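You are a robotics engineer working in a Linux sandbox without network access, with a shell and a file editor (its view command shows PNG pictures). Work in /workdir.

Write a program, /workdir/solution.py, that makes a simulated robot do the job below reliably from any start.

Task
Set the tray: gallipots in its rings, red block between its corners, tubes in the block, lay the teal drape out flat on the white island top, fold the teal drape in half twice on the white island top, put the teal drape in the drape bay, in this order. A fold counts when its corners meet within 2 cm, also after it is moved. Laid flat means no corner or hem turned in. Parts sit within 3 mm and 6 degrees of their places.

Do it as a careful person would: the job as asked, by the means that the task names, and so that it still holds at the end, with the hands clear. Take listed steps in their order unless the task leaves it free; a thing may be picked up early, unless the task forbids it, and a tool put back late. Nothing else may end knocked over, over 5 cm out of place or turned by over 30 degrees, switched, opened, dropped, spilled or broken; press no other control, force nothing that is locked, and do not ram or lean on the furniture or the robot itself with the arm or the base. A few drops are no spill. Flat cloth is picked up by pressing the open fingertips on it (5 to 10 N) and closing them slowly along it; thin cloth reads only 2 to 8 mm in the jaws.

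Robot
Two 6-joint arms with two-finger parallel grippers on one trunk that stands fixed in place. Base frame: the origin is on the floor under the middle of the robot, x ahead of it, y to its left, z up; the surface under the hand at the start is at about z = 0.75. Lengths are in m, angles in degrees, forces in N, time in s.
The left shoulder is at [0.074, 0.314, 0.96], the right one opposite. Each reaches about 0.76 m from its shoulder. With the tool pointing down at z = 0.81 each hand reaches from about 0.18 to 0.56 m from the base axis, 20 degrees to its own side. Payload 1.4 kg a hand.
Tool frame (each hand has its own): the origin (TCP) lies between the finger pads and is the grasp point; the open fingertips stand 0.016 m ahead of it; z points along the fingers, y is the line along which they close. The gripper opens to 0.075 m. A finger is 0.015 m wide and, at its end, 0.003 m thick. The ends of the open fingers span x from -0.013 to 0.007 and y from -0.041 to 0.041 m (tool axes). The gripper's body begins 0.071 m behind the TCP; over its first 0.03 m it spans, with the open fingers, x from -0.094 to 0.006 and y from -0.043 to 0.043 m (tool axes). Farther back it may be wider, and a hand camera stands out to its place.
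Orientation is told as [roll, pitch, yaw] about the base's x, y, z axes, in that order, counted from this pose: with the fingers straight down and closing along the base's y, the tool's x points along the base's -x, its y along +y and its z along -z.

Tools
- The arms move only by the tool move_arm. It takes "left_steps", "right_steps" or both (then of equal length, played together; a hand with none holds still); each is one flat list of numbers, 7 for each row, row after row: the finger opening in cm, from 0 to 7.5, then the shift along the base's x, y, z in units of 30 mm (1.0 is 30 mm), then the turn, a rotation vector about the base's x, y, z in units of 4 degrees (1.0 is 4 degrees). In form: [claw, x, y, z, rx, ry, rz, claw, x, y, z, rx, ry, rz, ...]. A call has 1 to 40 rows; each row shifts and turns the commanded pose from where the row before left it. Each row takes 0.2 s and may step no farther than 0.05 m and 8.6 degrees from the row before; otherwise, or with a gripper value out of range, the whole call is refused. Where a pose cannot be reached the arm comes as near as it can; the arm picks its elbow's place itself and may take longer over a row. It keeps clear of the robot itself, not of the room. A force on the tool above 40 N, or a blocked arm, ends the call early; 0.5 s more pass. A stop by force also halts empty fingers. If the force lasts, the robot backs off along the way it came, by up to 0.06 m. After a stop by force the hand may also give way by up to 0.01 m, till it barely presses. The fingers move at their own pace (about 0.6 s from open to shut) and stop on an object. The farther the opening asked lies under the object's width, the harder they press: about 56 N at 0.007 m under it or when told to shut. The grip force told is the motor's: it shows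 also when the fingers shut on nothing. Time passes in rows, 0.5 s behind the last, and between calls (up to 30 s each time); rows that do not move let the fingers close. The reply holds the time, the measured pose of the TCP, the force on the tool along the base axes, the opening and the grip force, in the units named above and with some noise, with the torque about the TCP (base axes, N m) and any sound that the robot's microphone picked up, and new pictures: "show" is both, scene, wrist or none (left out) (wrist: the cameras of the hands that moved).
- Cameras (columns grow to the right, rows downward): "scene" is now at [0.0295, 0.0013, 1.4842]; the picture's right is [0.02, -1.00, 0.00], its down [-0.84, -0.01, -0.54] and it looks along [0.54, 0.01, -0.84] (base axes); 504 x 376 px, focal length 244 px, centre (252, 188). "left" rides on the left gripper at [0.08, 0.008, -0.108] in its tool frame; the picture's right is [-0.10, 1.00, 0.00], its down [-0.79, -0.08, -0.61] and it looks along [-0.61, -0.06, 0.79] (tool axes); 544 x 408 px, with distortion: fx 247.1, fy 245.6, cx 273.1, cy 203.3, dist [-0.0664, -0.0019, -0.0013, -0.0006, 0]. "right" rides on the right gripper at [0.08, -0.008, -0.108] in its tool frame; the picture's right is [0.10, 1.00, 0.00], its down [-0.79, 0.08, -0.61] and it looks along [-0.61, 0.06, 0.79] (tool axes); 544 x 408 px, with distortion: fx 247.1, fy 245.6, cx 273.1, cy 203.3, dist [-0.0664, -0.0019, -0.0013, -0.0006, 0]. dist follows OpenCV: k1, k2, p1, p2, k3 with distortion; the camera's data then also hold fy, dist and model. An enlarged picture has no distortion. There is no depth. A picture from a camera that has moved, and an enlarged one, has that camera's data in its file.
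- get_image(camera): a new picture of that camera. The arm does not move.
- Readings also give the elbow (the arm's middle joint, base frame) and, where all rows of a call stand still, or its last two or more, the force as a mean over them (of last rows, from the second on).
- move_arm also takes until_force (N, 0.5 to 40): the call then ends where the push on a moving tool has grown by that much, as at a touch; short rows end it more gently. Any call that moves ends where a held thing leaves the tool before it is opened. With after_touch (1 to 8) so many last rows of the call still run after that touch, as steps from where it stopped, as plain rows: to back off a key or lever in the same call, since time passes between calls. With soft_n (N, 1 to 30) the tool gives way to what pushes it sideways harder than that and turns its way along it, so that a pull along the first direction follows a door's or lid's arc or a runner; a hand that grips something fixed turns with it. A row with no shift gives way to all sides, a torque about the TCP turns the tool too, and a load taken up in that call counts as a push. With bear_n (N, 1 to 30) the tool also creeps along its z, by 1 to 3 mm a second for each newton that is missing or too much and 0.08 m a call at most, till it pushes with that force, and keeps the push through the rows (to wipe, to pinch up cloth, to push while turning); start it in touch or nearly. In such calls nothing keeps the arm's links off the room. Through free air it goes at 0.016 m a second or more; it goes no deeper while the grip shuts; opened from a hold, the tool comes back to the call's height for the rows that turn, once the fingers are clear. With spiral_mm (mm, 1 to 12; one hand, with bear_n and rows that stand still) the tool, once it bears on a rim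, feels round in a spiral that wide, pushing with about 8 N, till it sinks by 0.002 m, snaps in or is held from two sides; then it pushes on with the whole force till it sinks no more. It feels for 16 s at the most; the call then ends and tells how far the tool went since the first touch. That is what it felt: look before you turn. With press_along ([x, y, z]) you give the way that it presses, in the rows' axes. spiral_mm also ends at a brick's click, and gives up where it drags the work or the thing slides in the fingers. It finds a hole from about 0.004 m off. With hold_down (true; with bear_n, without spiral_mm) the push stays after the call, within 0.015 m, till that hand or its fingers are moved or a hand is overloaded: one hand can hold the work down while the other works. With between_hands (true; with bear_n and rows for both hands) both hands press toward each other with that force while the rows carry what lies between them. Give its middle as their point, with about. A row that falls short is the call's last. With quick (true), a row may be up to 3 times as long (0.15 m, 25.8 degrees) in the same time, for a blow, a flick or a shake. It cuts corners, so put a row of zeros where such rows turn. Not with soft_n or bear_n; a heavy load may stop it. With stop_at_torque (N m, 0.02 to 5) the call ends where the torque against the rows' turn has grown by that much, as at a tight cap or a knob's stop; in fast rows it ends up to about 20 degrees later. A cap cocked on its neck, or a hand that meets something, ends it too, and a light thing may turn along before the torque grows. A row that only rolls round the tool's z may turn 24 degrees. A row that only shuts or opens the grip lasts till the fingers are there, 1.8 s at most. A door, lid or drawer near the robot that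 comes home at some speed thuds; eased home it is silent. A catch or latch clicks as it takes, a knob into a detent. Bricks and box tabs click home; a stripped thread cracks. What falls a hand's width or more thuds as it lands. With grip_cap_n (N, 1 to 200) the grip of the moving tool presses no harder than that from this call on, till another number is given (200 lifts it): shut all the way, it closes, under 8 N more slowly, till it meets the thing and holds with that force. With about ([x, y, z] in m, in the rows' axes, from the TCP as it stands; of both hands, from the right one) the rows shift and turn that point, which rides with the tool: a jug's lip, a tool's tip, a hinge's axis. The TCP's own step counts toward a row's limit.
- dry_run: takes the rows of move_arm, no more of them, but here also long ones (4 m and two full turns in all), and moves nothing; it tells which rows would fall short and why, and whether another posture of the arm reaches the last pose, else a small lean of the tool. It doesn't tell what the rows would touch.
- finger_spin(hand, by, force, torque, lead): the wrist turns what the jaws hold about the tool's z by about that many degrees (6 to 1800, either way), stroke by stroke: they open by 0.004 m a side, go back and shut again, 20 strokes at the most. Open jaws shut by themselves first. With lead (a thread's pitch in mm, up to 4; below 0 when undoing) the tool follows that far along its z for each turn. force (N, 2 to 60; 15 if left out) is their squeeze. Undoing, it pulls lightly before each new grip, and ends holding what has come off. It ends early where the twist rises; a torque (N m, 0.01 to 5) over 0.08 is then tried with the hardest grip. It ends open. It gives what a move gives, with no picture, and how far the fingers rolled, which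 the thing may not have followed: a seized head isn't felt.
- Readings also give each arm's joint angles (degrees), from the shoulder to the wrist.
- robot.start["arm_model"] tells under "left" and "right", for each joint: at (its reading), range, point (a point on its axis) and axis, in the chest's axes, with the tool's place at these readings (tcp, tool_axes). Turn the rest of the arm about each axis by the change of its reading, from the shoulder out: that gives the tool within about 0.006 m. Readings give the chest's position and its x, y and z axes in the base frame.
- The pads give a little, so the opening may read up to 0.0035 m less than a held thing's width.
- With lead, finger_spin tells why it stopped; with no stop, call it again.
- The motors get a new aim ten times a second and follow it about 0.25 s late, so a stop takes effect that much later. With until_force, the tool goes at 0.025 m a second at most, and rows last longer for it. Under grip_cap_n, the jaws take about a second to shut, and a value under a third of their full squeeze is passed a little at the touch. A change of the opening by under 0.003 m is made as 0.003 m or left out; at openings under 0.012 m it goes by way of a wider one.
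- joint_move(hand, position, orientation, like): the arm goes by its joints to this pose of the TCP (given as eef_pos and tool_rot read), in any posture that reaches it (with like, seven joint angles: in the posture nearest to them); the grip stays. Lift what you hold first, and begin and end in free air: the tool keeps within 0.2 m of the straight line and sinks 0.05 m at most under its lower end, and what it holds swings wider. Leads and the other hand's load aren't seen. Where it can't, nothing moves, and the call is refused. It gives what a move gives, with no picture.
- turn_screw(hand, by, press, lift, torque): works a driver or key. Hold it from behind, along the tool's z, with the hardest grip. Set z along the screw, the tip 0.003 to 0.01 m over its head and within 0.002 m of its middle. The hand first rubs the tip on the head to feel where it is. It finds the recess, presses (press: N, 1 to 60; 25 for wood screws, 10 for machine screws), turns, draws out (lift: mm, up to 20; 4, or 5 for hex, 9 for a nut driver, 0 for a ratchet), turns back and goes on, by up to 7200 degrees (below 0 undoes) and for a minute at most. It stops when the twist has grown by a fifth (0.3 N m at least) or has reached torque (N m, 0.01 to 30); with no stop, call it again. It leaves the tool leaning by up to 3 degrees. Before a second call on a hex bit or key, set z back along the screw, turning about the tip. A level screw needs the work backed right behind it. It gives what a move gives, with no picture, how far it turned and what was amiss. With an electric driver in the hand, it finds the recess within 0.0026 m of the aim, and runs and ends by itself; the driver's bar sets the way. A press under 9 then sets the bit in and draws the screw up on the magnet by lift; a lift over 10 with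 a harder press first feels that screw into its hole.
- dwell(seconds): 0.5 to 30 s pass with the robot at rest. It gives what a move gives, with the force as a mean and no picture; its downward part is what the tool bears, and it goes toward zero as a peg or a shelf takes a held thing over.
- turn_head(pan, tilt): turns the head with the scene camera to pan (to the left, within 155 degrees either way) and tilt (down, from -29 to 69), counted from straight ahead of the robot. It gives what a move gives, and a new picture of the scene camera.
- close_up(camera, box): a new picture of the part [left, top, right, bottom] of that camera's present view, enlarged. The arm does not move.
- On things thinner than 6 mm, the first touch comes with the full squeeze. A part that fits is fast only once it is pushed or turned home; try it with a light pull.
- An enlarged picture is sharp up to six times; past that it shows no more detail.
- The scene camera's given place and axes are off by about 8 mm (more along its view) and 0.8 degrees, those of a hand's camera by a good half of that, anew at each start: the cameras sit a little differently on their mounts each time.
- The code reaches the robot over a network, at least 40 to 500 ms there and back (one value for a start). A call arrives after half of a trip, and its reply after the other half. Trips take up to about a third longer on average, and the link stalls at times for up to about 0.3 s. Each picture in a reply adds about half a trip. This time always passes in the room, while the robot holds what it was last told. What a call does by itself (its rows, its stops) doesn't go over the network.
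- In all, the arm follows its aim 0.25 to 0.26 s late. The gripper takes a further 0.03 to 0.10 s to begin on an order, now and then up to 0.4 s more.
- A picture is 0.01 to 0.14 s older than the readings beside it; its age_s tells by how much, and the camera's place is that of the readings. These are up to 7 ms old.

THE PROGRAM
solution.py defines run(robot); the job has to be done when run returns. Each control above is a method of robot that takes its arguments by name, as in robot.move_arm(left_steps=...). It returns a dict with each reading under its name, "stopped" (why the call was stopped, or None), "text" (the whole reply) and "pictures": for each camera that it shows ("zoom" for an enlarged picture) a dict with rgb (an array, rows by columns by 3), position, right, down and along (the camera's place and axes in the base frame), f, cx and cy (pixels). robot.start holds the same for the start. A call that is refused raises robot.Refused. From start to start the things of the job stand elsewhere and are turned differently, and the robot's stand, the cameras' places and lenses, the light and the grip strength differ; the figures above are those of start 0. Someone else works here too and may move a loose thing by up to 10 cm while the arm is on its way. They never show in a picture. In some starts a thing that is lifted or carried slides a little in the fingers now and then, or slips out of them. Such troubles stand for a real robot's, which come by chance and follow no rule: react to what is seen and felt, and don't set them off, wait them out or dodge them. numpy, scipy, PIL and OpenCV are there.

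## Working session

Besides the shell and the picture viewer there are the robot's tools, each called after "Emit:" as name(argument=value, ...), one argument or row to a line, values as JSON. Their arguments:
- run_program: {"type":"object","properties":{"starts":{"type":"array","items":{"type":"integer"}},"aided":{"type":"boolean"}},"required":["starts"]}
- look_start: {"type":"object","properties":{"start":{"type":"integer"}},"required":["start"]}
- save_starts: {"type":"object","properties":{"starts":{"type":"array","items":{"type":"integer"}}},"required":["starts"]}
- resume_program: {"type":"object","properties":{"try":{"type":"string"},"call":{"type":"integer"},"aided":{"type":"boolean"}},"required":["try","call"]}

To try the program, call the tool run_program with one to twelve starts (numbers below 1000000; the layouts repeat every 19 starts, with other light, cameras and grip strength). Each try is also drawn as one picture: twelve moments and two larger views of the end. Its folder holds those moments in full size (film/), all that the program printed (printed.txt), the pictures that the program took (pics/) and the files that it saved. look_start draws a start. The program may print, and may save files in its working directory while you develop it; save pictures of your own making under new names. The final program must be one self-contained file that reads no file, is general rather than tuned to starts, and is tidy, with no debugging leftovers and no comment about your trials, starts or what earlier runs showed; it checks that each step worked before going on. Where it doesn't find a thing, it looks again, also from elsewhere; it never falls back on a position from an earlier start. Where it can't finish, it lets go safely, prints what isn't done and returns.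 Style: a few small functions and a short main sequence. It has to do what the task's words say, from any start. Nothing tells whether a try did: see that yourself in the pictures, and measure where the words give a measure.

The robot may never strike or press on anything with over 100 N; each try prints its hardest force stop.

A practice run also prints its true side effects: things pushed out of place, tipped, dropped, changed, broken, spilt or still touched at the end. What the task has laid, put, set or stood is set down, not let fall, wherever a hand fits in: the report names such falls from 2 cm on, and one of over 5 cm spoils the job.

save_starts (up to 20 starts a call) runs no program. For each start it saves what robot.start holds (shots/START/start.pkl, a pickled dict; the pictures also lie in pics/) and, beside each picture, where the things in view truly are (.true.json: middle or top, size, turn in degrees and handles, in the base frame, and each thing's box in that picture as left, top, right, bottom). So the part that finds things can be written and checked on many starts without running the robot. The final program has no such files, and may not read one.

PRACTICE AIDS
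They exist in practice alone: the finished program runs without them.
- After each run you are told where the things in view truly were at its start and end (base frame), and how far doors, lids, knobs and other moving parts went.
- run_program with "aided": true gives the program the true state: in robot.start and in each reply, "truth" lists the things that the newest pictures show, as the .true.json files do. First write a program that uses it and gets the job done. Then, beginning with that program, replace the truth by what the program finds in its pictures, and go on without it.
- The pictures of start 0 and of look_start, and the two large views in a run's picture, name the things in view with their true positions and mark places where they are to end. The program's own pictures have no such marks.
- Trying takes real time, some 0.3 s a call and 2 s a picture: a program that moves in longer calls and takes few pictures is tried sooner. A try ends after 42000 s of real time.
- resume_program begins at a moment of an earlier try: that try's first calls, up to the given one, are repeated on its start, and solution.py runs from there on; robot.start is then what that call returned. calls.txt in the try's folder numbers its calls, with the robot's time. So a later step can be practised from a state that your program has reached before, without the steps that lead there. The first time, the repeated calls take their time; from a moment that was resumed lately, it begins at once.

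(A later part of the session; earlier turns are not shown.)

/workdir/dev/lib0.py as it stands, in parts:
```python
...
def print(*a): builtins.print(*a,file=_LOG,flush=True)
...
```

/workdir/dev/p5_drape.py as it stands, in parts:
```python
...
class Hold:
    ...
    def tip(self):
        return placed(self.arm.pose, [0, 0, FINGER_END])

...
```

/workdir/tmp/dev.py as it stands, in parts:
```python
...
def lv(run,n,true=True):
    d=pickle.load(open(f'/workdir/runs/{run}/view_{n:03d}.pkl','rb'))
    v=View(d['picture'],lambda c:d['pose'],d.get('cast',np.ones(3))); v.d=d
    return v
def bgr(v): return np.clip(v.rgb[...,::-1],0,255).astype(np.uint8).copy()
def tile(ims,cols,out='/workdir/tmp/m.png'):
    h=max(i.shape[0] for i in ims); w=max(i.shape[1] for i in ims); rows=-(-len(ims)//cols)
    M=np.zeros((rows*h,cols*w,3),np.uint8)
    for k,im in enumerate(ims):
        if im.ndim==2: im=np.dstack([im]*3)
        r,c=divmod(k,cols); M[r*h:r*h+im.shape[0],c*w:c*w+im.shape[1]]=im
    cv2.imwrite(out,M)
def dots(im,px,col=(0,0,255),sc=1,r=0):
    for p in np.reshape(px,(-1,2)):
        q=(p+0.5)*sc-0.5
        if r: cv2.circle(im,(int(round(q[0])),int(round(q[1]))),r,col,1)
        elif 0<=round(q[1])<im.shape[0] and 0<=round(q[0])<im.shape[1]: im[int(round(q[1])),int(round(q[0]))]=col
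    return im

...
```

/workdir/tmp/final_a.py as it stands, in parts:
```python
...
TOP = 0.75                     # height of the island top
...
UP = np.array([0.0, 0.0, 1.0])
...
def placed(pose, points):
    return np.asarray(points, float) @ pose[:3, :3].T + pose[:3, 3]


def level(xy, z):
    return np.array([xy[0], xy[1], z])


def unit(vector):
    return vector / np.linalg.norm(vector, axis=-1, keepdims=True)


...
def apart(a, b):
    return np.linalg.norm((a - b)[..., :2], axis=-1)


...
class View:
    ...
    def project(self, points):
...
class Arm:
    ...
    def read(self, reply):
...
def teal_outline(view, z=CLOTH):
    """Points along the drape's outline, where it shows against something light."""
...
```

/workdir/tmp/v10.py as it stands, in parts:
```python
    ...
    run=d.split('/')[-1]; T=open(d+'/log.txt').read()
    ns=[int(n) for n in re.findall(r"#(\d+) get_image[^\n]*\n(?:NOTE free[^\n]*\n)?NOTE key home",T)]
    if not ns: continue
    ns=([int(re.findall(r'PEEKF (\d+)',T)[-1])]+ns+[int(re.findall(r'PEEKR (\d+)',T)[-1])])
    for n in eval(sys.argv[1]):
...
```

```bash
cd /workdir && tail -32 runs/161_start151/log.txt | cut -c1-260; echo; tail -22 runs/161_start193/log.txt | cut -c1-260; cat tmp/vm.py; cat tmp/dev.py
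```

```text
#457 move_arm t=631.5 | l n=24 at [ 0.4883 -0.0252  0.831 ] err [ 1.2 -2.5 -1. ][-0.1  0.9 -1.5  0.6 -0.5  0.3] F[-4.5  3.4 -0.4] w=0.0703 g=0.0 
#458 get_image t=None {'camera': 'left'} taken
#459 move_arm t=632.8 | l n=3 at [ 0.5031 -0.0268  0.7771] err [-1.6 -3.4  2.1][ 0.1 -0.3 -0.   0.1 -1.   0.1] F[ 4.5 -4.6 -0.9] w=0.0703 g=0.1 
#460 move_arm t=634.8 | l n=7 at [ 0.5015 -0.0229  0.7613] err [-3.2  0.5 -1.5][ 0.1 -0.1  0.4  0.2 -0.4 -0. ] F[-4.6  4.  12.8] w=0.0702 g=0.0 
#461 move_arm t=642.4 | l n=8 at [ 0.4997 -0.0245  0.7623] err [-1.6 -1.6 -0.8][ 0.2 -0.3  0.9 -1.1 -0.   0.5] F[-0.9  0.2  6.7] w=0.004 g=12.4 
NOTE key gather l 0.004 lean 36 [ 9. 13.]
#462 move_arm t=643.6 | l n=3 at [ 0.5006 -0.0222  0.7702] err [-0.9  0.8 -4.7][-0.   0.6 -0.1  0.  -0.1  0.1] F[-0.7  0.5 -3.2] w=0.004 g=12.3 
#463 get_image t=None {'camera': 'scene'} taken
DRAPE [[706, -128, 754], [678, -144, 753], [680, -141, 754], [699, -126, 752]] {'top_z': 0.791, 'lies_open': 0.24}
NOTE key h [[7, -2, 2], [-21, -18, 1], [-19, -15, 2]] max 32
#464 move_arm t=651.0 | l n=33 at [0.4302 0.2743 0.7855] err [3.3 0.2 2.7][ 0.  -0.2 -0.4  0.   0.  -0.3] F[ 4.4 -1.5 -1.6] w=0.0039 g=11.4 
#465 get_image t=None {'camera': 'scene'} taken
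DRAPE [[609, 122, 757], [603, 122, 758], [598, 122, 760], [605, 123, 755]] {'top_z': 0.802, 'lies_open': 0.24}
NOTE key c [[4, -1, 2], [-2, -1, 3], [-7, -1, 5]] max 11
#466 move_arm t=651.8 | l n=1 at [0.4265 0.2741 0.7809] err [-0.4 -0.  -1.6][-0.1  0.4 -0.1  0.1 -0.2 -0.1] F[-0.8 -1.1  1.1] w=0.0039 g=11.7 
#467 move_arm t=652.6 | l n=1 at [0.4266 0.2736 0.7814] err [-0.3 -0.6 -1.3][ 0.1  0.   0.4 -0.6  0.1  0.2] F[ 5.2  0.4 -1.7] w=0.0039 g=11.7 
#468 get_image t=None {'camera': 'scene'} taken
DRAPE [[609, 124, 757], [602, 124, 758], [597, 123, 760], [604, 125, 755]] {'top_z': 0.798, 'lies_open': 0.24}
NOTE release [([432, 270, 767], 'took', [11, 11], 'z', [0.35, -0.21, -0.91], 'y', [0.51, 0.86, 0.0])]
#469 move_arm t=654.6 | l n=3 at [0.4266 0.2741 0.7813] err [-0.3 -0.  -1.4][ 0.   0.1  0.3 -0.6  0.   0.1] F[ 2.5  0.1 -1.4] w=0.0598 g=0.0 
#470 move_arm t=656.2 | l n=5 at [0.4262 0.2731 0.875 ] err [-0.4 -1.   0.4][ 0.2 -0.2  0.2 -0.1  0.   0.1] F[-4.4 -0.5 -2.3] w=0.0598 g=0.0 
#471 move_arm t=660.0 | l n=16 at [0.1702 0.5298 0.9399] err [ 0.1 -0.2 -0.2][ 0.  -0.3  0.3 -0.3 -0.  -0.1] F[ 0.5 -0.9 -2.8] w=0.0598 g=0.1 
#472 turn_head t=661.1 {'pan': -6, 'tilt': 58}
#473 close_up t=None {'camera': 'scene', 'box': [144, 159, 228, 221]}
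NOTE key bay [-77, -87] [129, 154]
DRAPE [[609, 124, 757], [603, 124, 758], [597, 123, 760], [604, 125, 755]] {'top_z': 0.793, 'lies_open': 0.25}
NOTE key b [[5, -1, 2], [-1, -1, 3], [-7, -2, 5]] max 12
NOTE FAILED Failed('the drape does not lie within its bay') [('run', 1990), ('attempt', 1978), ('stow', 1943)]
#474 move_arm t=662.0 | r n=1 at [ 0.1616 -0.5276  0.9326] err [-3.4  3.1 -2.9][-0.3 -0.1  1.  -0.1 -0.  -0.3] F[ 2.8 -4.8  0.4] w=0.012 g=0.0 
#475 move_arm t=662.8 | r n=1 at [ 0.1635 -0.5225  0.9309] err [-6.5  7.3 -8.8][-0.5  0.3  2.2 -0.3  0.1  0. ] F[-1.6  3.6 -0.8] w=0.012 g=0.0 
#476 move_arm t=663.5 | l n=1 at [0.1697 0.5317 0.9421] err [-0.1  1.   1.2][-0.1 -0.  -0.3  0.1 -0.  -0.1] F[ 0.1 -0.2 -2.5] w=0.0598 g=0.1 
#477 move_arm t=664.3 | l n=1 at [0.1697 0.5303 0.9393] err [-0.3  0.3 -0.6][-0.1  0.3 -0.1  0.   0.1  0.1] F[-0.7 -0.6  2.3] w=0.0598 g=0.1 

#547 move_arm t=806.5 | l n=32 at [0.4389 0.3266 0.7857] err [ 4.7 -1.6  3.3][ 0.1  0.1 -1.   0.5 -0.4  0. ] F[ 4.7 -0.4 -0.8] w=0.0045 g=13.4  stops so far: 1, the hardest at 54 N
#548 get_image t=None {'camera': 'scene'} taken
DRAPE [[630, 168, 757], [634, 179, 758], [629, 170, 760], [630, 161, 755]] {'top_z': 0.812, 'lies_open': 0.23}
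NOTE key c [[0, 7, 2], [4, 18, 3], [-1, 9, 5]] max 18
#549 move_arm t=807.4 | l n=1 at [0.4378 0.3281 0.7848] err [ 3.6 -0.1  2.4][-0.  -0.1 -0.3 -0.2 -0.2 -0. ] F[ 3.8  0.3 -1.7] w=0.0045 g=12.7  stops so far: 1, the hardest at 54 N
#550 move_arm t=808.2 | l n=1 at [0.4358 0.3281 0.7827] err [ 1.7 -0.1  0.1][ 0.   0.1 -0.2 -0.2 -0.  -0. ] F[-1.3 -0.6  1.6] w=0.0045 g=13.4  stops so far: 1, the hardest at 54 N
#551 get_image t=None {'camera': 'scene'} taken
DRAPE [[629, 169, 757], [633, 181, 758], [628, 171, 760], [628, 163, 755]] {'top_z': 0.81, 'lies_open': 0.23}
NOTE release [([441, 324, 768], 'took', [14, 14], 'z', [0.34, -0.22, -0.91], 'y', [0.55, 0.84, 0.0])]
#552 move_arm t=810.1 | l n=3 at [0.4335 0.328  0.7822] err [-0.6 -0.2 -0.6][-0.   0.1 -0.   0.1 -0.2 -0.1] F[ 0.8 -0.4 -0.4] w=0.0596 g=0.0  stops so far: 1, the hardest at 54 N
#553 move_arm t=811.6 | l n=5 at [0.4374 0.3285 0.8799] err [3.7 0.5 5.6][-0.1 -0.4 -0.5 -0.1 -0.1  0.4] F[-1.2  0.5 -2.6] w=0.0596 g=0.0  stops so far: 1, the hardest at 54 N
#554 move_arm t=815.5 | l n=16 at [0.1758 0.5333 0.9445] err [6.2 3.  4.8][ 1.   0.4 -1.5  0.4  0.6  0.9] F[1.4 1.1 0.4] w=0.0596 g=0.0  stops so far: 1, the hardest at 54 N
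#555 turn_head t=816.5 {'pan': -6, 'tilt': 58} stops so far: 1, the hardest at 54 N
#556 close_up t=None {'camera': 'scene', 'box': [136, 154, 220, 217]}
NOTE key bay [-88, -83] [104, 153]
DRAPE [[629, 169, 757], [633, 181, 758], [628, 171, 760], [629, 163, 755]] {'top_z': 0.802, 'lies_open': 0.25}
NOTE key b [[0, 6, 2], [4, 18, 3], [-1, 8, 5]] max 18
NOTE FAILED Failed('the drape does not lie within its bay') [('run', 1990), ('attempt', 1978), ('stow', 1943)]
#557 move_arm t=817.4 | r n=1 at [ 0.17   -0.5316  0.9423] err [-0.   0.1  0.4][ 0.  -0.1  0.1 -0.1  0.1  0. ] F[ 0.1 -2.6  0.2] w=0.0123 g=0.1  stops so far: 1, the hardest at 54 N
#558 move_arm t=818.2 | r n=1 at [ 0.1696 -0.5299  0.9396] err [-0.4  0.  -0.4][ 0.1 -0.1  0.2 -0.2  0.2  0.1] F[-0.6  3.7  0.2] w=0.0123 g=0.1  stops so far: 1, the hardest at 54 N
#559 move_arm t=819.0 | l n=1 at [0.1771 0.5333 0.9455] err [ 1.5 -0.4  1. ][ 0.3 -0.  -0.2  0.1  0.   0.3] F[ 0.1 -1.3 -2.6] w=0.0596 g=0.0  stops so far: 1, the hardest at 54 N
#560 move_arm t=819.8 | l n=1 at [0.1729 0.531  0.9425] err [3.  0.8 2.6][ 0.4  0.2 -0.8  0.4  0.1  0.6] F[2.4 2.  0.9] w=0.0596 g=0.1  stops so far: 1, the hardest at 54 N
# vm.py cols scale run:n run:n ... (n may be 'z' for all scene zooms after call 24, 'last')
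exec(open('/workdir/tmp/dev.py').read())
cols,sc=int(sys.argv[1]),float(sys.argv[2]); ims=[]
for a in sys.argv[3:]:
    run,ns=a.split(':'); run=glob.glob(f'/workdir/runs/{run.replace("_","_start")}')[0].split('/')[-1]
    for n in ns.split(','):
        V=views(run)
        if n=='z': L=[k for k in V if k>24 and lv(run,k).d['side'] is None and lv(run,k).lens[0,0]>300]
        elif n=='w': L=[k for k in V if k>24 and lv(run,k).d['side']]
        elif n[0]=='-': L=[V[int(n)]]
        else: L=[int(n)]
        for k in L:
            im=cv2.resize(bgr(lv(run,k)),None,fx=sc,fy=sc,interpolation=cv2.INTER_AREA); cv2.putText(im,f'{a.split(":")[0]}#{k}',(3,12),0,0.42,(0,0,255)); ims.append(im)
tile(ims,cols)
import sys,glob,pickle,numpy as np,cv2
np.set_printoptions(precision=4,suppress=True,linewidth=200)
src=''.join(open(f).read() for f in sorted(glob.glob('/workdir/dev/p[0-9]_*.py')))
exec(compile(src,'sol','exec'),globals())
def lv(run,n,true=True):
    d=pickle.load(open(f'/workdir/runs/{run}/view_{n:03d}.pkl','rb'))
    v=View(d['picture'],lambda c:d['pose'],d.get('cast',np.ones(3))); v.d=d
    return v
def bgr(v): return np.clip(v.rgb[...,::-1],0,255).astype(np.uint8).copy()
def tile(ims,cols,out='/workdir/tmp/m.png'):
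    h=max(i.shape[0] for i in ims); w=max(i.shape[1] for i in ims); rows=-(-len(ims)//cols)
    M=np.zeros((rows*h,cols*w,3),np.uint8)
    for k,im in enumerate(ims):
        if im.ndim==2: im=np.dstack([im]*3)
        r,c=divmod(k,cols); M[r*h:r*h+im.shape[0],c*w:c*w+im.shape[1]]=im
    cv2.imwrite(out,M)
def dots(im,px,col=(0,0,255),sc=1,r=0):
    for p in np.reshape(px,(-1,2)):
        q=(p+0.5)*sc-0.5
        if r: cv2.circle(im,(int(round(q[0])),int(round(q[1]))),r,col,1)
        elif 0<=round(q[1])<im.shape[0] and 0<=round(q[0])<im.shape[1]: im[int(round(q[1])),int(round(q[0]))]=col
    return im

def mkarm(d):
    d=dict(obstacles=np.zeros((0,4)))|d
    a=Arm.__new__(Arm); a.__dict__.update(d); return a
def arm_of(v): return mkarm(v.d['state'][0 if v.d['side']=='left' else 1])
def views(run): return sorted(int(f.split('_')[-1][:-4]) for f in glob.glob(f'/workdir/runs/{run}/view_*.pkl'))
```

```bash
cd /workdir && grep -E "PEEK[ZM]" runs/161_start{151,193,191,181}/log.txt; python3 tmp/vm.py 3 1 161_168:247,278,339 161_151:473 161_193:556 161_191:-1
```

```text
runs/161_start151/log.txt:PEEKM 436
runs/161_start151/log.txt:PEEKZ 442
runs/161_start193/log.txt:PEEKM 519
runs/161_start193/log.txt:PEEKZ 525
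runs/161_start191/log.txt:PEEKM 360
runs/161_start191/log.txt:PEEKZ 366
runs/161_start181/log.txt:PEEKM 417
runs/161_start181/log.txt:PEEKZ 423
```

View /workdir/tmp/m.png

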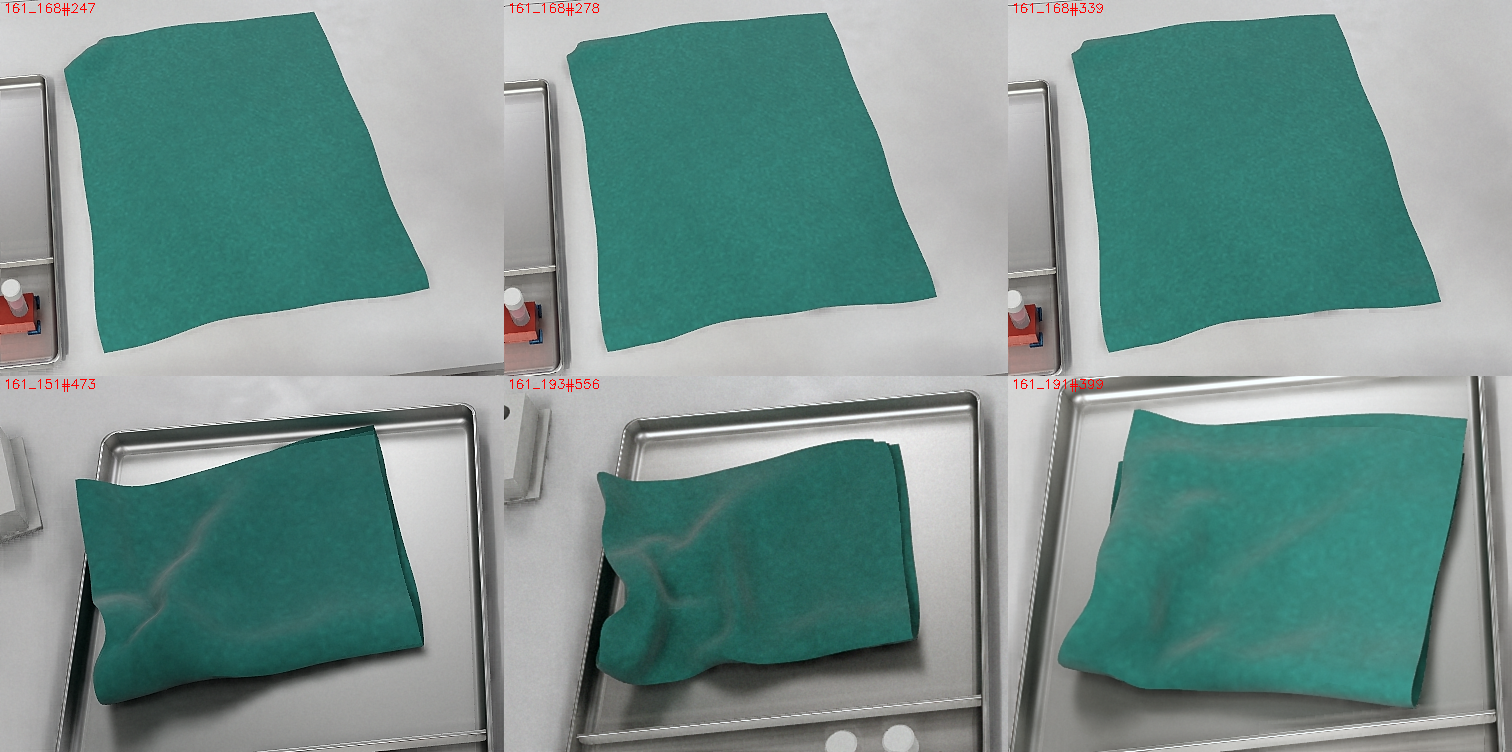

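```bash
cd /workdir && grep -E "key hang" runs/161_start168/log.txt; python3 tmp/vm.py 4 0.8 161_151:436,442 161_193:519,525 161_191:360,366 161_181:417,423 161_168:228,265,296,326
```

```text
NOTE key hang [423, 417] C [39, -10, 51] D [-20, -8, 40]
NOTE key hang [414, 421] C [17, -18, 46] D [-9, -10, 53]
NOTE key hang [413, 421] C [2, -25, 52] D [-2, -25, 60]
NOTE key hang [413, 419] C [19, -25, 48] D [-4, -27, 56]
```

View /workdir/tmp/m.png

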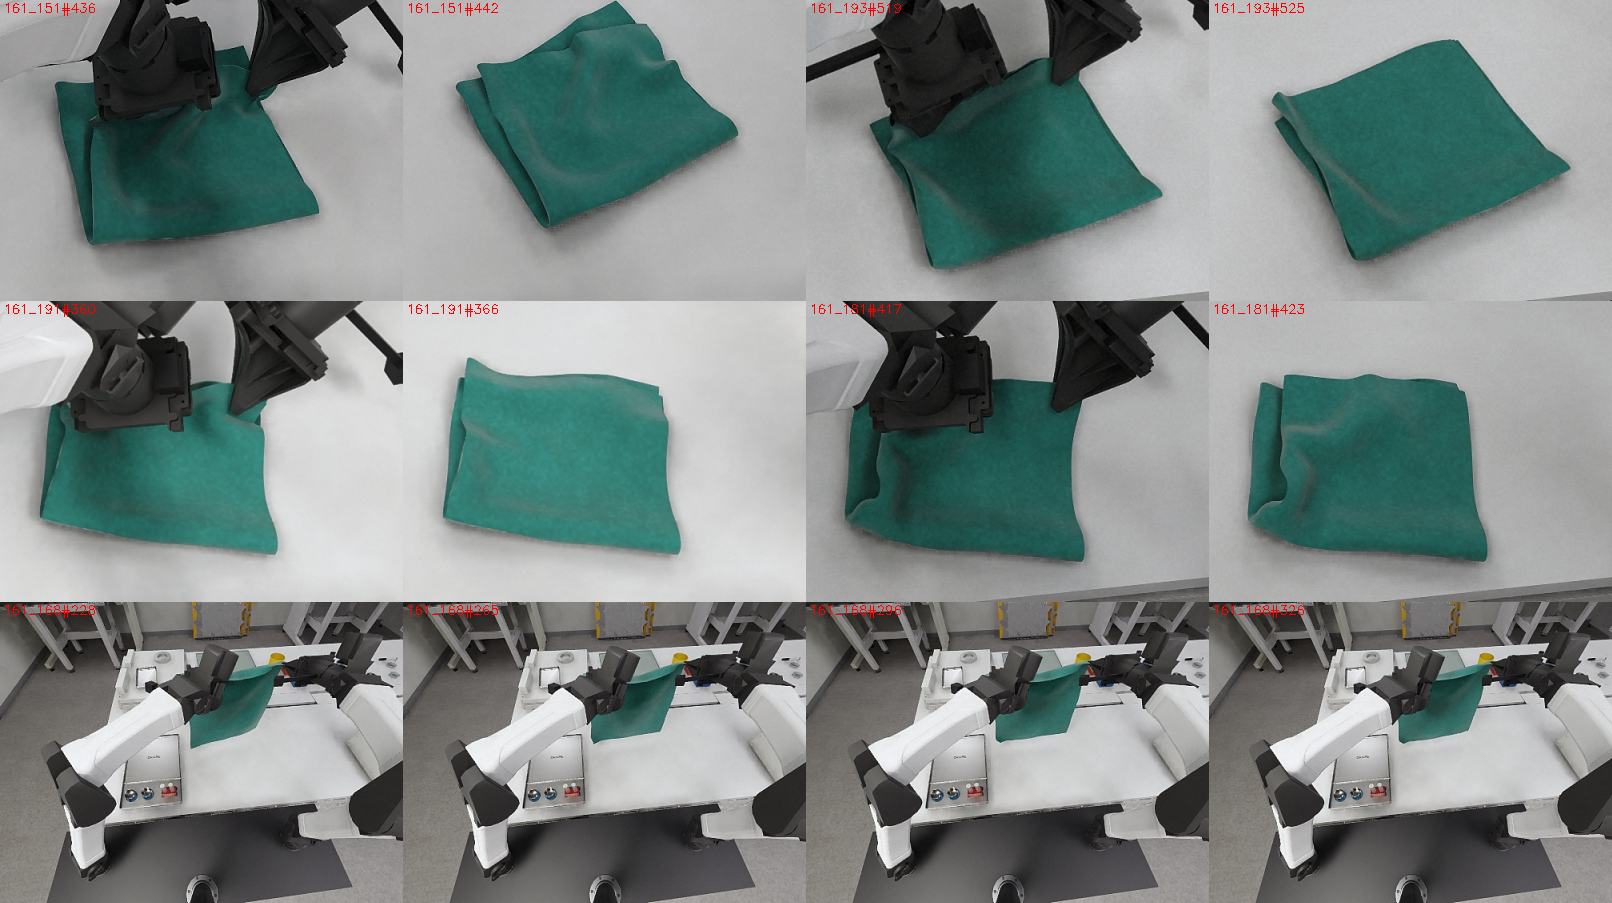

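```bash
cd /workdir && cat tmp/z4.py tmp/z7.py; python3 tmp/z4.py 161; sed -n '/^#4[12][0-9] /,$p' runs/161_start151/log.txt | head -75 | cut -c1-200
```

```text
exec(open('/workdir/tmp/dev.py').read())
import re,warnings; warnings.simplefilter('ignore')
def log(*a): pass
tr=lambda v:np.array(v.d['truth']['teal drape'][0]['own_corners'])[:,:3]
X=[];N=[]
for d in sorted(sum((glob.glob(f'/workdir/runs/{r}*') for r in sys.argv[1:]),[])):
  run=d.split('/')[-1]; T=open(d+'/log.txt').read()
  if T.count('PEEKG')<3 or 'PEEKM' not in T or 'NOTE fold_again' not in T: continue
  G=[int(x) for x in re.findall(r'PEEKG (\d+)',T)]
  for j in range(len(G)//3):
    g=G[3*j:3*j+3]
    F=np.array(eval(re.findall(r'DRAPE (\[\[.*?\]\])',T[:T.index('NOTE fold_again')])[-1]))/1000
    m=lv(run,int(re.findall(r'PEEKM (\d+)',T)[-1])); tool=m.d['arms'][1]; way=unit(level(tool[:3,1],0)); way*=np.sign(way[0]); al=np.cross(UP,way); A=al*1000
    f=lv(run,next(k for k in views(run) if k>g[2] and lv(run,k).d['side']=='right')); cf=tr(f); tf=placed(f.d['arms'][1],[0,0,.016]); cm=tr(m); tm=placed(tool,[0,0,.016])
    x=dict(true1=(cf[1:3].mean(0)-cf[[0,3]].mean(0))@A, rel=(F[1:3].mean(0)-F[[0,3]].mean(0)-cm[1:3].mean(0)+cm[[0,3]].mean(0))@A)
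    x['fin1']=x['true1']+x['rel']; ln=lambda v:np.degrees(np.arcsin(v.d['arms'][1][:3,2]@al))
    p=teal_outline(f); p=p[apart(p,tf+way*.029-al*.023)<.06]; e=p[(p@(al-0.5*way)).argmin()]; x['wrist']=(tf-e)@A-x['fin1']; x['lean0']=ln(lv(run,g[0])); x['lean']=ln(f); last=np.nan
    for i,k in enumerate(g):
        v=lv(run,k); c=tr(v); tip=placed(v.d['arms'][1],[0,0,.016])
        p=teal_outline(v,tip[2]); run_=(p-tip)@way; held=p[(np.abs(run_-.006)<.018)&(apart(p,tip)<.05)]
        low=teal_outline(v)[run_>.03]; low=low[apart(low,c[3])<.06]; st=low[apart(low[:,None],low+way*.012).min(1,initial=1)<.003]; D=np.median(st@A) if len(st)>=3 else np.nan
        x[f'E{i}']=((held-tip)@A).min(); x[f'D{i}']=D-c[[0,3]].mean(0)@A
        x[f'A{i}']=(held[(held@A).argmin()]-tip)@way*1000
        if D==D and i<2: last=D; mv=(cf-c)[[0,3]].mean(0)@A
    x['mv']=mv; x['r']=x['E0']+tf@A-last-x['fin1']; x['rE1']=x['r']-x['E0']+x['E1']; x['rnoE']=x['r']-x['E0']
    X.append(list(x.values())); N.append(run.replace('start',''))
X=np.array(X,float); pickle.dump((N,list(x),X),open('/workdir/tmp/z4.pkl','wb'))
print(' '*8+''.join(f'{k:>6}' for k in x))
for i in range(len(N)): print(f'{N[i]:8}'+''.join(f'{v:6.0f}' for v in X[i]))
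print('mean    '+''.join(f'{v:6.1f}' for v in np.nanmean(X,0))); print('std     '+''.join(f'{v:6.1f}' for v in np.nanstd(X,0)))
exec(open('/workdir/tmp/dev.py').read())
import re,warnings; warnings.simplefilter('ignore')
def log(*a): pass
tr=lambda v:np.array(v.d['truth']['teal drape'][0]['own_corners'])[:,:3]
ims=[]
for a in sys.argv[1:]:
    run=a.replace('_','_start'); T=open(f'/workdir/runs/{run}/log.txt').read()
    g=[(int(x),m) for x,m in re.findall(r'PEEKG (\d+)\n(?:NOTE mark (\[.*?\]))?',T)][:3]+[(int(re.findall(rf'PEEK{k} (\d+)',T)[-1]),'') for k in 'MZ']
    c0=level(tr(lv(run,g[0][0]))[3],CLOTH)
    for k,m in g:
        v=lv(run,k); c=tr(v); S=1400
        gr=np.stack(np.meshgrid(np.linspace(.04,-.18,308),np.linspace(.13,-.09,308),indexing='ij'),-1); P=gr@np.eye(3)[:2]+c0
        q=v.project(P.reshape(-1,3)).reshape(308,308,2).astype(np.float32); im=cv2.remap(bgr(v),q[...,0],q[...,1],cv2.INTER_LINEAR)
        px=lambda p:(int((.13-(p-c0)[1])*S),int((.04-(p-c0)[0])*S))
        for p,col in zip(v.on_level(v.project(c),CLOTH),[(0,0,255),(0,255,255),(255,0,255),(255,0,0)]): cv2.circle(im,px(p),3,col)
        if m: cv2.drawMarker(im,px(np.r_[eval(m),0]/1000),(0,128,255),0,12)
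        cv2.putText(im,f"{a}#{k}",(3,300),0,0.4,(0,0,255)); ims.append(im)
tile(ims,5)
         true1   rel  fin1 wrist lean0  lean    E0    D0    A0    E1    D1    A1    E2    D2    A2    mv     r   rE1  rnoE
161_193     -3     8     4    12    43    42   -28    -1     4   -31    -1     6   -27    -1     6     0    -4    -8    24
mean      -3.4   7.8   4.4  11.9  42.6  41.8 -28.0  -0.8   4.4 -31.3  -1.3   6.5 -27.4  -0.8   5.8   0.0  -4.4  -7.7  23.6
std        0.0   0.0   0.0   0.0   0.0   0.0   0.0   0.0   0.0   0.0   0.0   0.0   0.0   0.0   0.0   0.0   0.0   0.0   0.0
#410 move_arm t=558.9 | l n=6 at [ 0.4487 -0.1513  0.7928] err [ 0.5 -5.6  1.1][ 0.1  0.3 -0.2 -1.5 -0.7  0.9] F[ 0.3 -0.9 -1.2] w=0.0747 g=0.2 
#411 get_image t=None {'camera': 'left'} taken
PEEKC 411
#412 move_arm t=560.0 | r n=2 at [ 0.4316 -0.2878  0.7904] err [-7.3 -2.  -1.3][-0.5  0.4 -0.   1.9  0.2 -0.9] F[ 0.  -1.2  0.2] w=0.0025 g=51.4 
#413 move_arm t=562.2 | l n=8 at [ 0.428  -0.1454  0.7672] err [ 1.7 -1.4 -0.8][-0.   0.6 -0.5 -0.6  0.4  0.7] F[-0.7  2.5  3.2] w=0.0024 g=52.0 
NOTE key traced l 0.0024
#414 close_up t=None {'camera': 'left', 'box': [191, 129, 359, 255]}
PEEKW 414
#415 get_image t=None {'camera': 'scene'} taken
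DRAPE [[743, -313, 770], [426, -300, 771], [424, -300, 774], [740, -318, 752]] {'top_z': 0.797, 'lies_open': 0.48}
NOTE t [[3, 5, 18], [2, 0, -3]] max 18
NOTE key reach [36, 195, 122]
#416 move_arm t=568.0 | l n=25 at [ 0.2938 -0.1309  0.9048] err [-0.7 -1.4 -4.2][ 0.3  0.5  0.2 -0.5  0.3  0.1] F[-1.1  1.4  1. ] w=0.0024 g=51.9 | r n=25 at [ 0.2747 -0.2836  0.9029] err [-8.3 -3.5 -
#417 get_image t=None {'camera': 'right'} taken
NOTE free right ([5, 33], [5, -2])
#418 get_image t=None {'camera': 'left'} taken
NOTE free left None
#419 move_arm t=569.8 | l n=5 at [ 0.3371 -0.1009  0.8803] err [ 2.  -1.5 -0.1][-0.2  0.1  0.  -0.6 -0.4 -0.2] F[-1.1  0.5 -0.5] w=0.0024 g=51.9 | r n=5 at [ 0.3305 -0.2548  0.8778] err [-3.8 -2.8  0.
#420 get_image t=None {'camera': 'right'} taken
NOTE free right ([8, 24], [14, 24])
#421 get_image t=None {'camera': 'left'} taken
NOTE free left ([-15, -37], [12, 179])
#422 close_up t=None {'camera': 'scene', 'box': [265, 169, 349, 232]}
PEEKG 422
NOTE mark [456, -280] overhang 20
#423 move_arm t=571.4 | l n=3 at [ 0.3466 -0.143   0.8602] err [0.2 0.4 0.1][ 0.   0.1 -0.3  0.4  0.3 -0.1] F[-0.4 -0.5  1.9] w=0.0024 g=51.9 | r n=3 at [ 0.3601 -0.2675  0.8604] err [ 0.3 -4.2  0.2][
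#424 get_image t=None {'camera': 'right'} taken
NOTE free right ([-1, -23], [13, 1])
#425 get_image t=None {'camera': 'left'} taken
NOTE free left None
#426 close_up t=None {'camera': 'scene', 'box': [267, 165, 351, 228]}
PEEKG 426
NOTE mark [468, -279] overhang 19
#427 move_arm t=572.8 | l n=3 at [ 0.3762 -0.1279  0.8381] err [ 1.1 -1.3  1.1][ 0.   0.1 -0.4 -0.   0.1  0.1] F[ 0.8 -0.5  0.2] w=0.0024 g=52.0 | r n=3 at [ 0.3882 -0.2693  0.8331] err [ 0.7 -2.9  0.
#428 get_image t=None {'camera': 'right'} taken
NOTE free right ([-2, 6], [11, 7])
#429 get_image t=None {'camera': 'left'} taken
NOTE free left ([-1, -1], [10, 179])
#430 move_arm t=575.3 | l n=7 at [ 0.4138 -0.1361  0.7842] err [-2.4  1.3 -0.3][-0.  -0.4  0.8 -0.1 -0.4 -0.1] F[-8.6  9.  -0.4] w=0.0024 g=51.7 | r n=7 at [ 0.4218 -0.2715  0.7954] err [-11.3  -1.7  
#431 move_arm t=576.5 | l n=2 at [ 0.4228 -0.1362  0.7829] err [0.6 1.5 0.4][-0.2 -0.4  0.6 -0.3 -0.1 -0.1] F[-6.8  6.4  0.3] w=0.0024 g=51.5 | r n=2 at [ 0.4338 -0.2706  0.7928] err [-5.3 -0.3 15.3][
#432 get_image t=None {'camera': 'right'} taken
NOTE key home 0 bias [-1, -17] off [-6, 0, 15]
#433 move_arm t=577.5 | l n=1 at [ 0.4179 -0.1371  0.7839] err [1.8 0.2 1.2][-0.2 -0.3  0.4 -0.6  0.   0.4] F[ 4.5 -3.6 -1. ] w=0.0024 g=52.0 | r n=1 at [ 0.4336 -0.2708  0.7916] err [ 0.6 -0.8 13.9][
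#434 move_arm t=578.5 | l n=1 at [ 0.4176 -0.1382  0.7852] err [ 1.5 -0.8  2.6][-0.1  0.1 -0.7  0.5 -0.1 -0.2] F[ 0.8 -1.7  1.1] w=0.0024 g=51.9 | r n=1 at [ 0.4337 -0.2703  0.7904] err [ 0.6 -0.4 12.
#435 get_image t=None {'camera': 'scene'} taken
DRAPE [[478, -264, 760], [423, -282, 771], [424, -282, 775], [473, -262, 752]] {'top_z': 0.808, 'lies_open': 0.26}
#436 close_up t=None {'camera': 'scene', 'box': [242, 173, 342, 247]}
PEEKM 436
#437 get_image t=None {'camera': 'right'} taken
PEEKR 437
NOTE release [([419, -145, 771], 'took', [14, 36], 'z', [0.07, -0.42, -0.91], 'y', [0.99, -0.08, 0.11]), ([430, -258, 781], 'took', [14, 23], 'z', [-0.2, 0.78, -0.6], 'y', [-0.9, 0.09, 0.42])]
#438 move_arm t=585.2 | l n=2 at [ 0.4172 -0.1381  0.7849] err [ 1.1 -0.7  2.3][-0.   0.1 -0.7  0.5  0.  -0.2] F[-1.6  2.3  0.1] w=0.0404 g=0.0 | r n=2 at [ 0.437  -0.268   0.7907] err [ 3.9  2.  12.9
#439 move_arm t=588.6 | l n=10 at [ 0.4434 -0.141   0.8528] err [-0.7 -0.8 -1.1][ 0.1  0.2 -0.1 -0.1 -0.1  0.1] F[ 0.6  0.1 -2.2] w=0.0404 g=0.1 | r n=10 at [ 0.4864 -0.2736  0.83  ] err [ 20.4  -3.4 
#440 move_arm t=594.2 | r n=25 at [ 0.1679 -0.5371  0.9284] err [ -2.3  -6.8 -11.9][-0.6  1.1  1.4 -3.   0.8 -0.1] F[ 2.  -3.5  1. ] w=0.04 g=0.0 
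#441 move_arm t=600.6 | l n=29 at [0.1688 0.5361 0.9417] err [-1.   5.9  1.5][-0.8  0.6 -1.1  0.1 -0.1 -0.7] F[ 0.8  2.  -0.4] w=0.0404 g=0.1 
#442 close_up t=None {'camera': 'scene', 'box': [242, 173, 342, 247]}
PEEKZ 442
#443 turn_head t=601.7 {'pan': -6, 'tilt': 58}
#444 close_up t=None {'camera': 'scene', 'box': [245, 168, 335, 235]}
NOTE size [ 5. 11. -8. -8.] 8
PEEK 444
DRAPE [[539, -247, 755], [507, -266, 753], [508, -272, 754], [533, -246, 752]] {'top_z': 0.778, 'lies_open': 0.27}
NOTE fold_again [[6, -1, 3], [-26, -20, 1], [-25, -26, 2]] max 39
DUMP fold_again at call 444
#445 turn_head t=602.9 {'pan': -6, 'tilt': 58}
#446 close_up t=None {'camera': 'scene', 'box': [246, 168, 336, 235]}
DRAPE [[539, -247, 755], [507, -266, 753], [508, -272, 754], [533, -246, 752]] {'top_z': 0.778, 'lies_open': 0.27}
NOTE key p [[6, -1, 3], [-26, -20, 1], [-25, -26, 2]] max 39
#447 move_arm t=606.5 | r n=14 at [ 0.4267 -0.1902  0.7947] err [ -9.5   5.7 -13.1][ 0.9  1.1  1.6 -1.4 -0.5  0.9] F[-3.5 -1.4  1.5] w=0.012 g=0.0 
#448 move_arm t=607.2 | r n=1 at [ 0.4293 -0.1912  0.7855] err [-6.2  4.9  5.7][ 0.8 -0.5 -0.2  1.8 -0.1  0.9] F[0.4 2.3 7.6] w=0.012 g=0.1 
#449 move_arm t=609.2 | r n=7 at [ 0.4292 -0.1918  0.7843] err [-5.8  4.5 16.5][ 0.7 -1.7 -0.9  3.7 -0.3  0.5] F[-1.8  0.2 17.4] w=0.0122 g=0.3 
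#450 move_arm t=610.2 | r n=2 at [ 0.4284 -0.1965  0.7728] err [-7.1 -0.4 -7.1][ 0.3  0.7  0.8 -0.1  0.  -0. ] F[ 6.2  1.8 -3.1] w=0.012 g=0.3 
#451 move_arm t=612.1 | r n=7 at [ 0.438  -0.1945  0.7682] err [2.4 1.8 0.1][ 0.2 -0.  -0.1 -0.5  0.1  0.4] F[-2.2 -1.3  8.4] w=0.0122 g=0.0 
#452 move_arm t=618.4 | r n=27 at [ 0.6117 -0.0823  0.7694] err [5.2 5.  4. ][ 0.3 -0.5  0.7 -2.1  0.3  0.8] F[5.2 2.3 3.7] w=0.0122 g=0.0 
#453 move_arm t=620.0 | r n=4 at [ 0.6134 -0.079   0.8144] err [2.6 3.5 0.4][ 0.4  0.2 -0.  -1.1  0.5  0.1] F[ 0.2 -0.2 -1. ] w=0.012 g=0.1 
```

```bash
cd /workdir && cat > tmp/z8.py <<'E'
exec(open('/workdir/tmp/dev.py').read())
import re,warnings; warnings.simplefilter('ignore')
def log(*a): pass
tr=lambda v:np.array(v.d['truth']['teal drape'][0]['own_corners'])[:,:3]
ims=[]
for d in sorted(sum((glob.glob(f'/workdir/runs/{r.replace("_","_start")}*') for r in sys.argv[1:]),[])):
    run=d.split('/')[-1]; T=open(d+'/log.txt').read()
    if 'NOTE fold_again' not in T: continue
    k=int(re.findall(r'#(\d+) get_image[^\n]*\nNOTE key home',T)[-1]); v=lv(run,k); tool=v.d['arms'][1]; tip=placed(tool,[0,0,.016])
    way=unit(level(tool[:3,1],0)); way*=np.sign(way[0]); al=np.cross(UP,way)
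    p=teal_outline(v); p=p[apart(p,tip+way*.026-al*.025)<.055]; e=p[(p@(al-way/2)).argmin()]
    im=bgr(v); dots(im,v.project(p)); dots(im,v.project(e),(0,255,255),r=5)
    F=np.array(eval(re.findall(r'DRAPE (\[\[.*?\]\])',T[:T.index('NOTE fold_again')])[-1]))/1000; M=np.c_[way,al]*1000
    c=tr(v); f=((F[1:3].mean(0)-F[[0,3]].mean(0))@M).round().astype(int); t=((c[1:3].mean(0)-c[[0,3]].mean(0))@M).round().astype(int)
    im=np.ascontiguousarray(im[60:360,72:472]); cv2.putText(im,f"{run[9:]}#{k} now {t} end {f} z{(tip[2]-TOP)*1000:.0f}",(3,14),0,0.5,(0,0,255)); ims.append(im)
    print(run,'now',t,'end',f,'z',round((tip[2]-TOP)*1000),'true z B',round(c[1,2]*1000-750),'pick',((e-tip)@M).round(),'lean',round(np.degrees(np.arcsin(tool[:3,2]@al))),'roll',round(np.degrees(np.arcsin(tool[2,1]))),'D moved',((F[3]-c[3])@M).round())
tile(ims,4)
E
python3 tmp/z8.py 161
```

```text
Traceback (most recent call last):
  File "/workdir/tmp/z8.py", line 11, in <module>
    p=teal_outline(v); p=p[apart(p,tip+way*.026-al*.025)<.055]; e=p[(p@(al-way/2)).argmin()]
                                                                    ~~~~~~~~~~~~~~~~~~~~~^^
ValueError: attempt to get argmin of an empty sequence
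```

View /workdir/tmp/m.png

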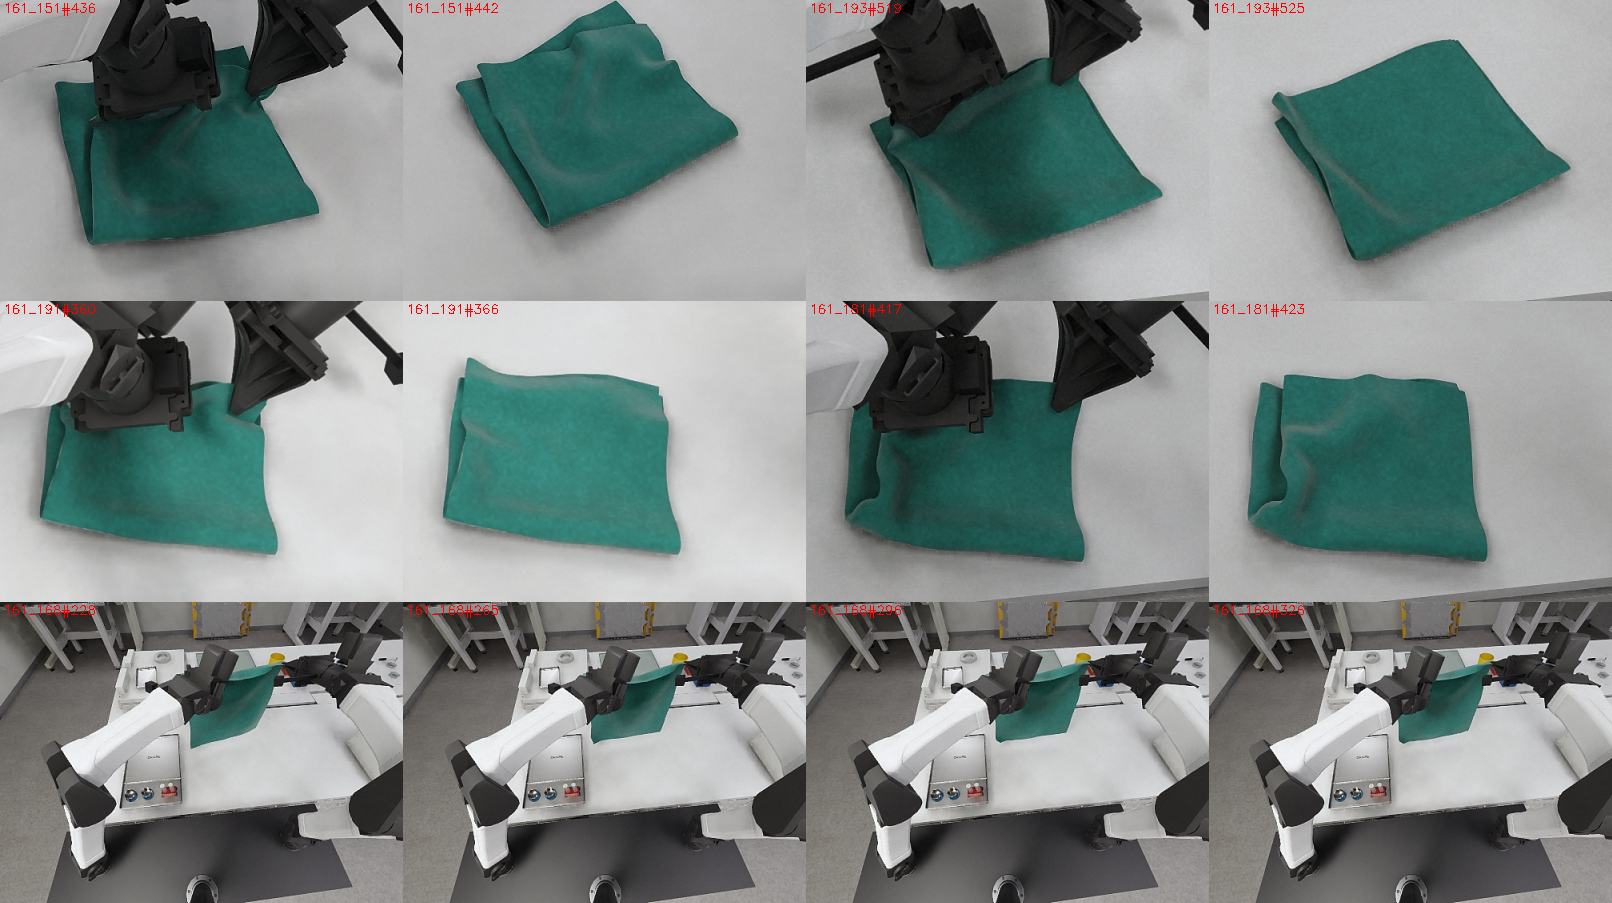

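```bash
cd /workdir && sed -i 's/p=teal_outline(v); p=p\[apart(p,tip+way\*.026-al\*.025)<.055\]; e=p\[(p@(al-way\/2)).argmin()\]/p0=teal_outline(v); p=p0[apart(p0,tip+way*.026-al*.025)<.055]; p=p if len(p) else tip[None]; e=p[(p@(al-way\/2)).argmin()]/; s/im=bgr(v); dots/im=bgr(v); dots(im,v.project(p0),(255,0,0)) if len(p0) else 0; dots/; s/im\[60:360,72:472\]/im[60:408,72:472]/' tmp/z8.py && python3 tmp/z8.py 161
```

```text
161_start151 now [-48 -24] end [-26 -25] z 33 true z B 21 pick [0. 0.] lean 49 roll 27 D moved [59. 23.]
161_start157 now [-27  -6] end [-5 -3] z 22 true z B 34 pick [28.  1.] lean 42 roll 24 D moved [20.  1.]
161_start160 now [-20   8] end [ 5 14] z 18 true z B 36 pick [ 27. -35.] lean 42 roll 24 D moved [0. 0.]
161_start164 now [-29  -7] end [-12  -9] z 25 true z B 26 pick [31. -2.] lean 42 roll 25 D moved [25.  3.]
161_start173 now [-23  -5] end [2 1] z 24 true z B 30 pick [27. -5.] lean 48 roll 19 D moved [ 4. -4.]
161_start179 now [-22  -3] end [-1 -1] z 20 true z B 31 pick [ 27. -24.] lean 42 roll 24 D moved [2. 1.]
161_start181 now [ -8 -13] end [15 -3] z 20 true z B 52 pick [ 22. -46.] lean 42 roll 24 D moved [0. 0.]
161_start187 now [-20  -1] end [-1  1] z 18 true z B 36 pick [ 23. -23.] lean 42 roll 24 D moved [0. 0.]
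161_start188 now [-23  10] end [5 9] z 17 true z B 38 pick [ 27. -19.] lean 42 roll 18 D moved [ 0. -2.]
161_start191 now [-20  -5] end [ 7 -2] z 17 true z B 29 pick [ 24. -36.] lean 42 roll 25 D moved [ 0. -2.]
161_start193 now [-23   1] end [0 9] z 21 true z B 33 pick [31.  2.] lean 43 roll 24 D moved [25.  1.]
```

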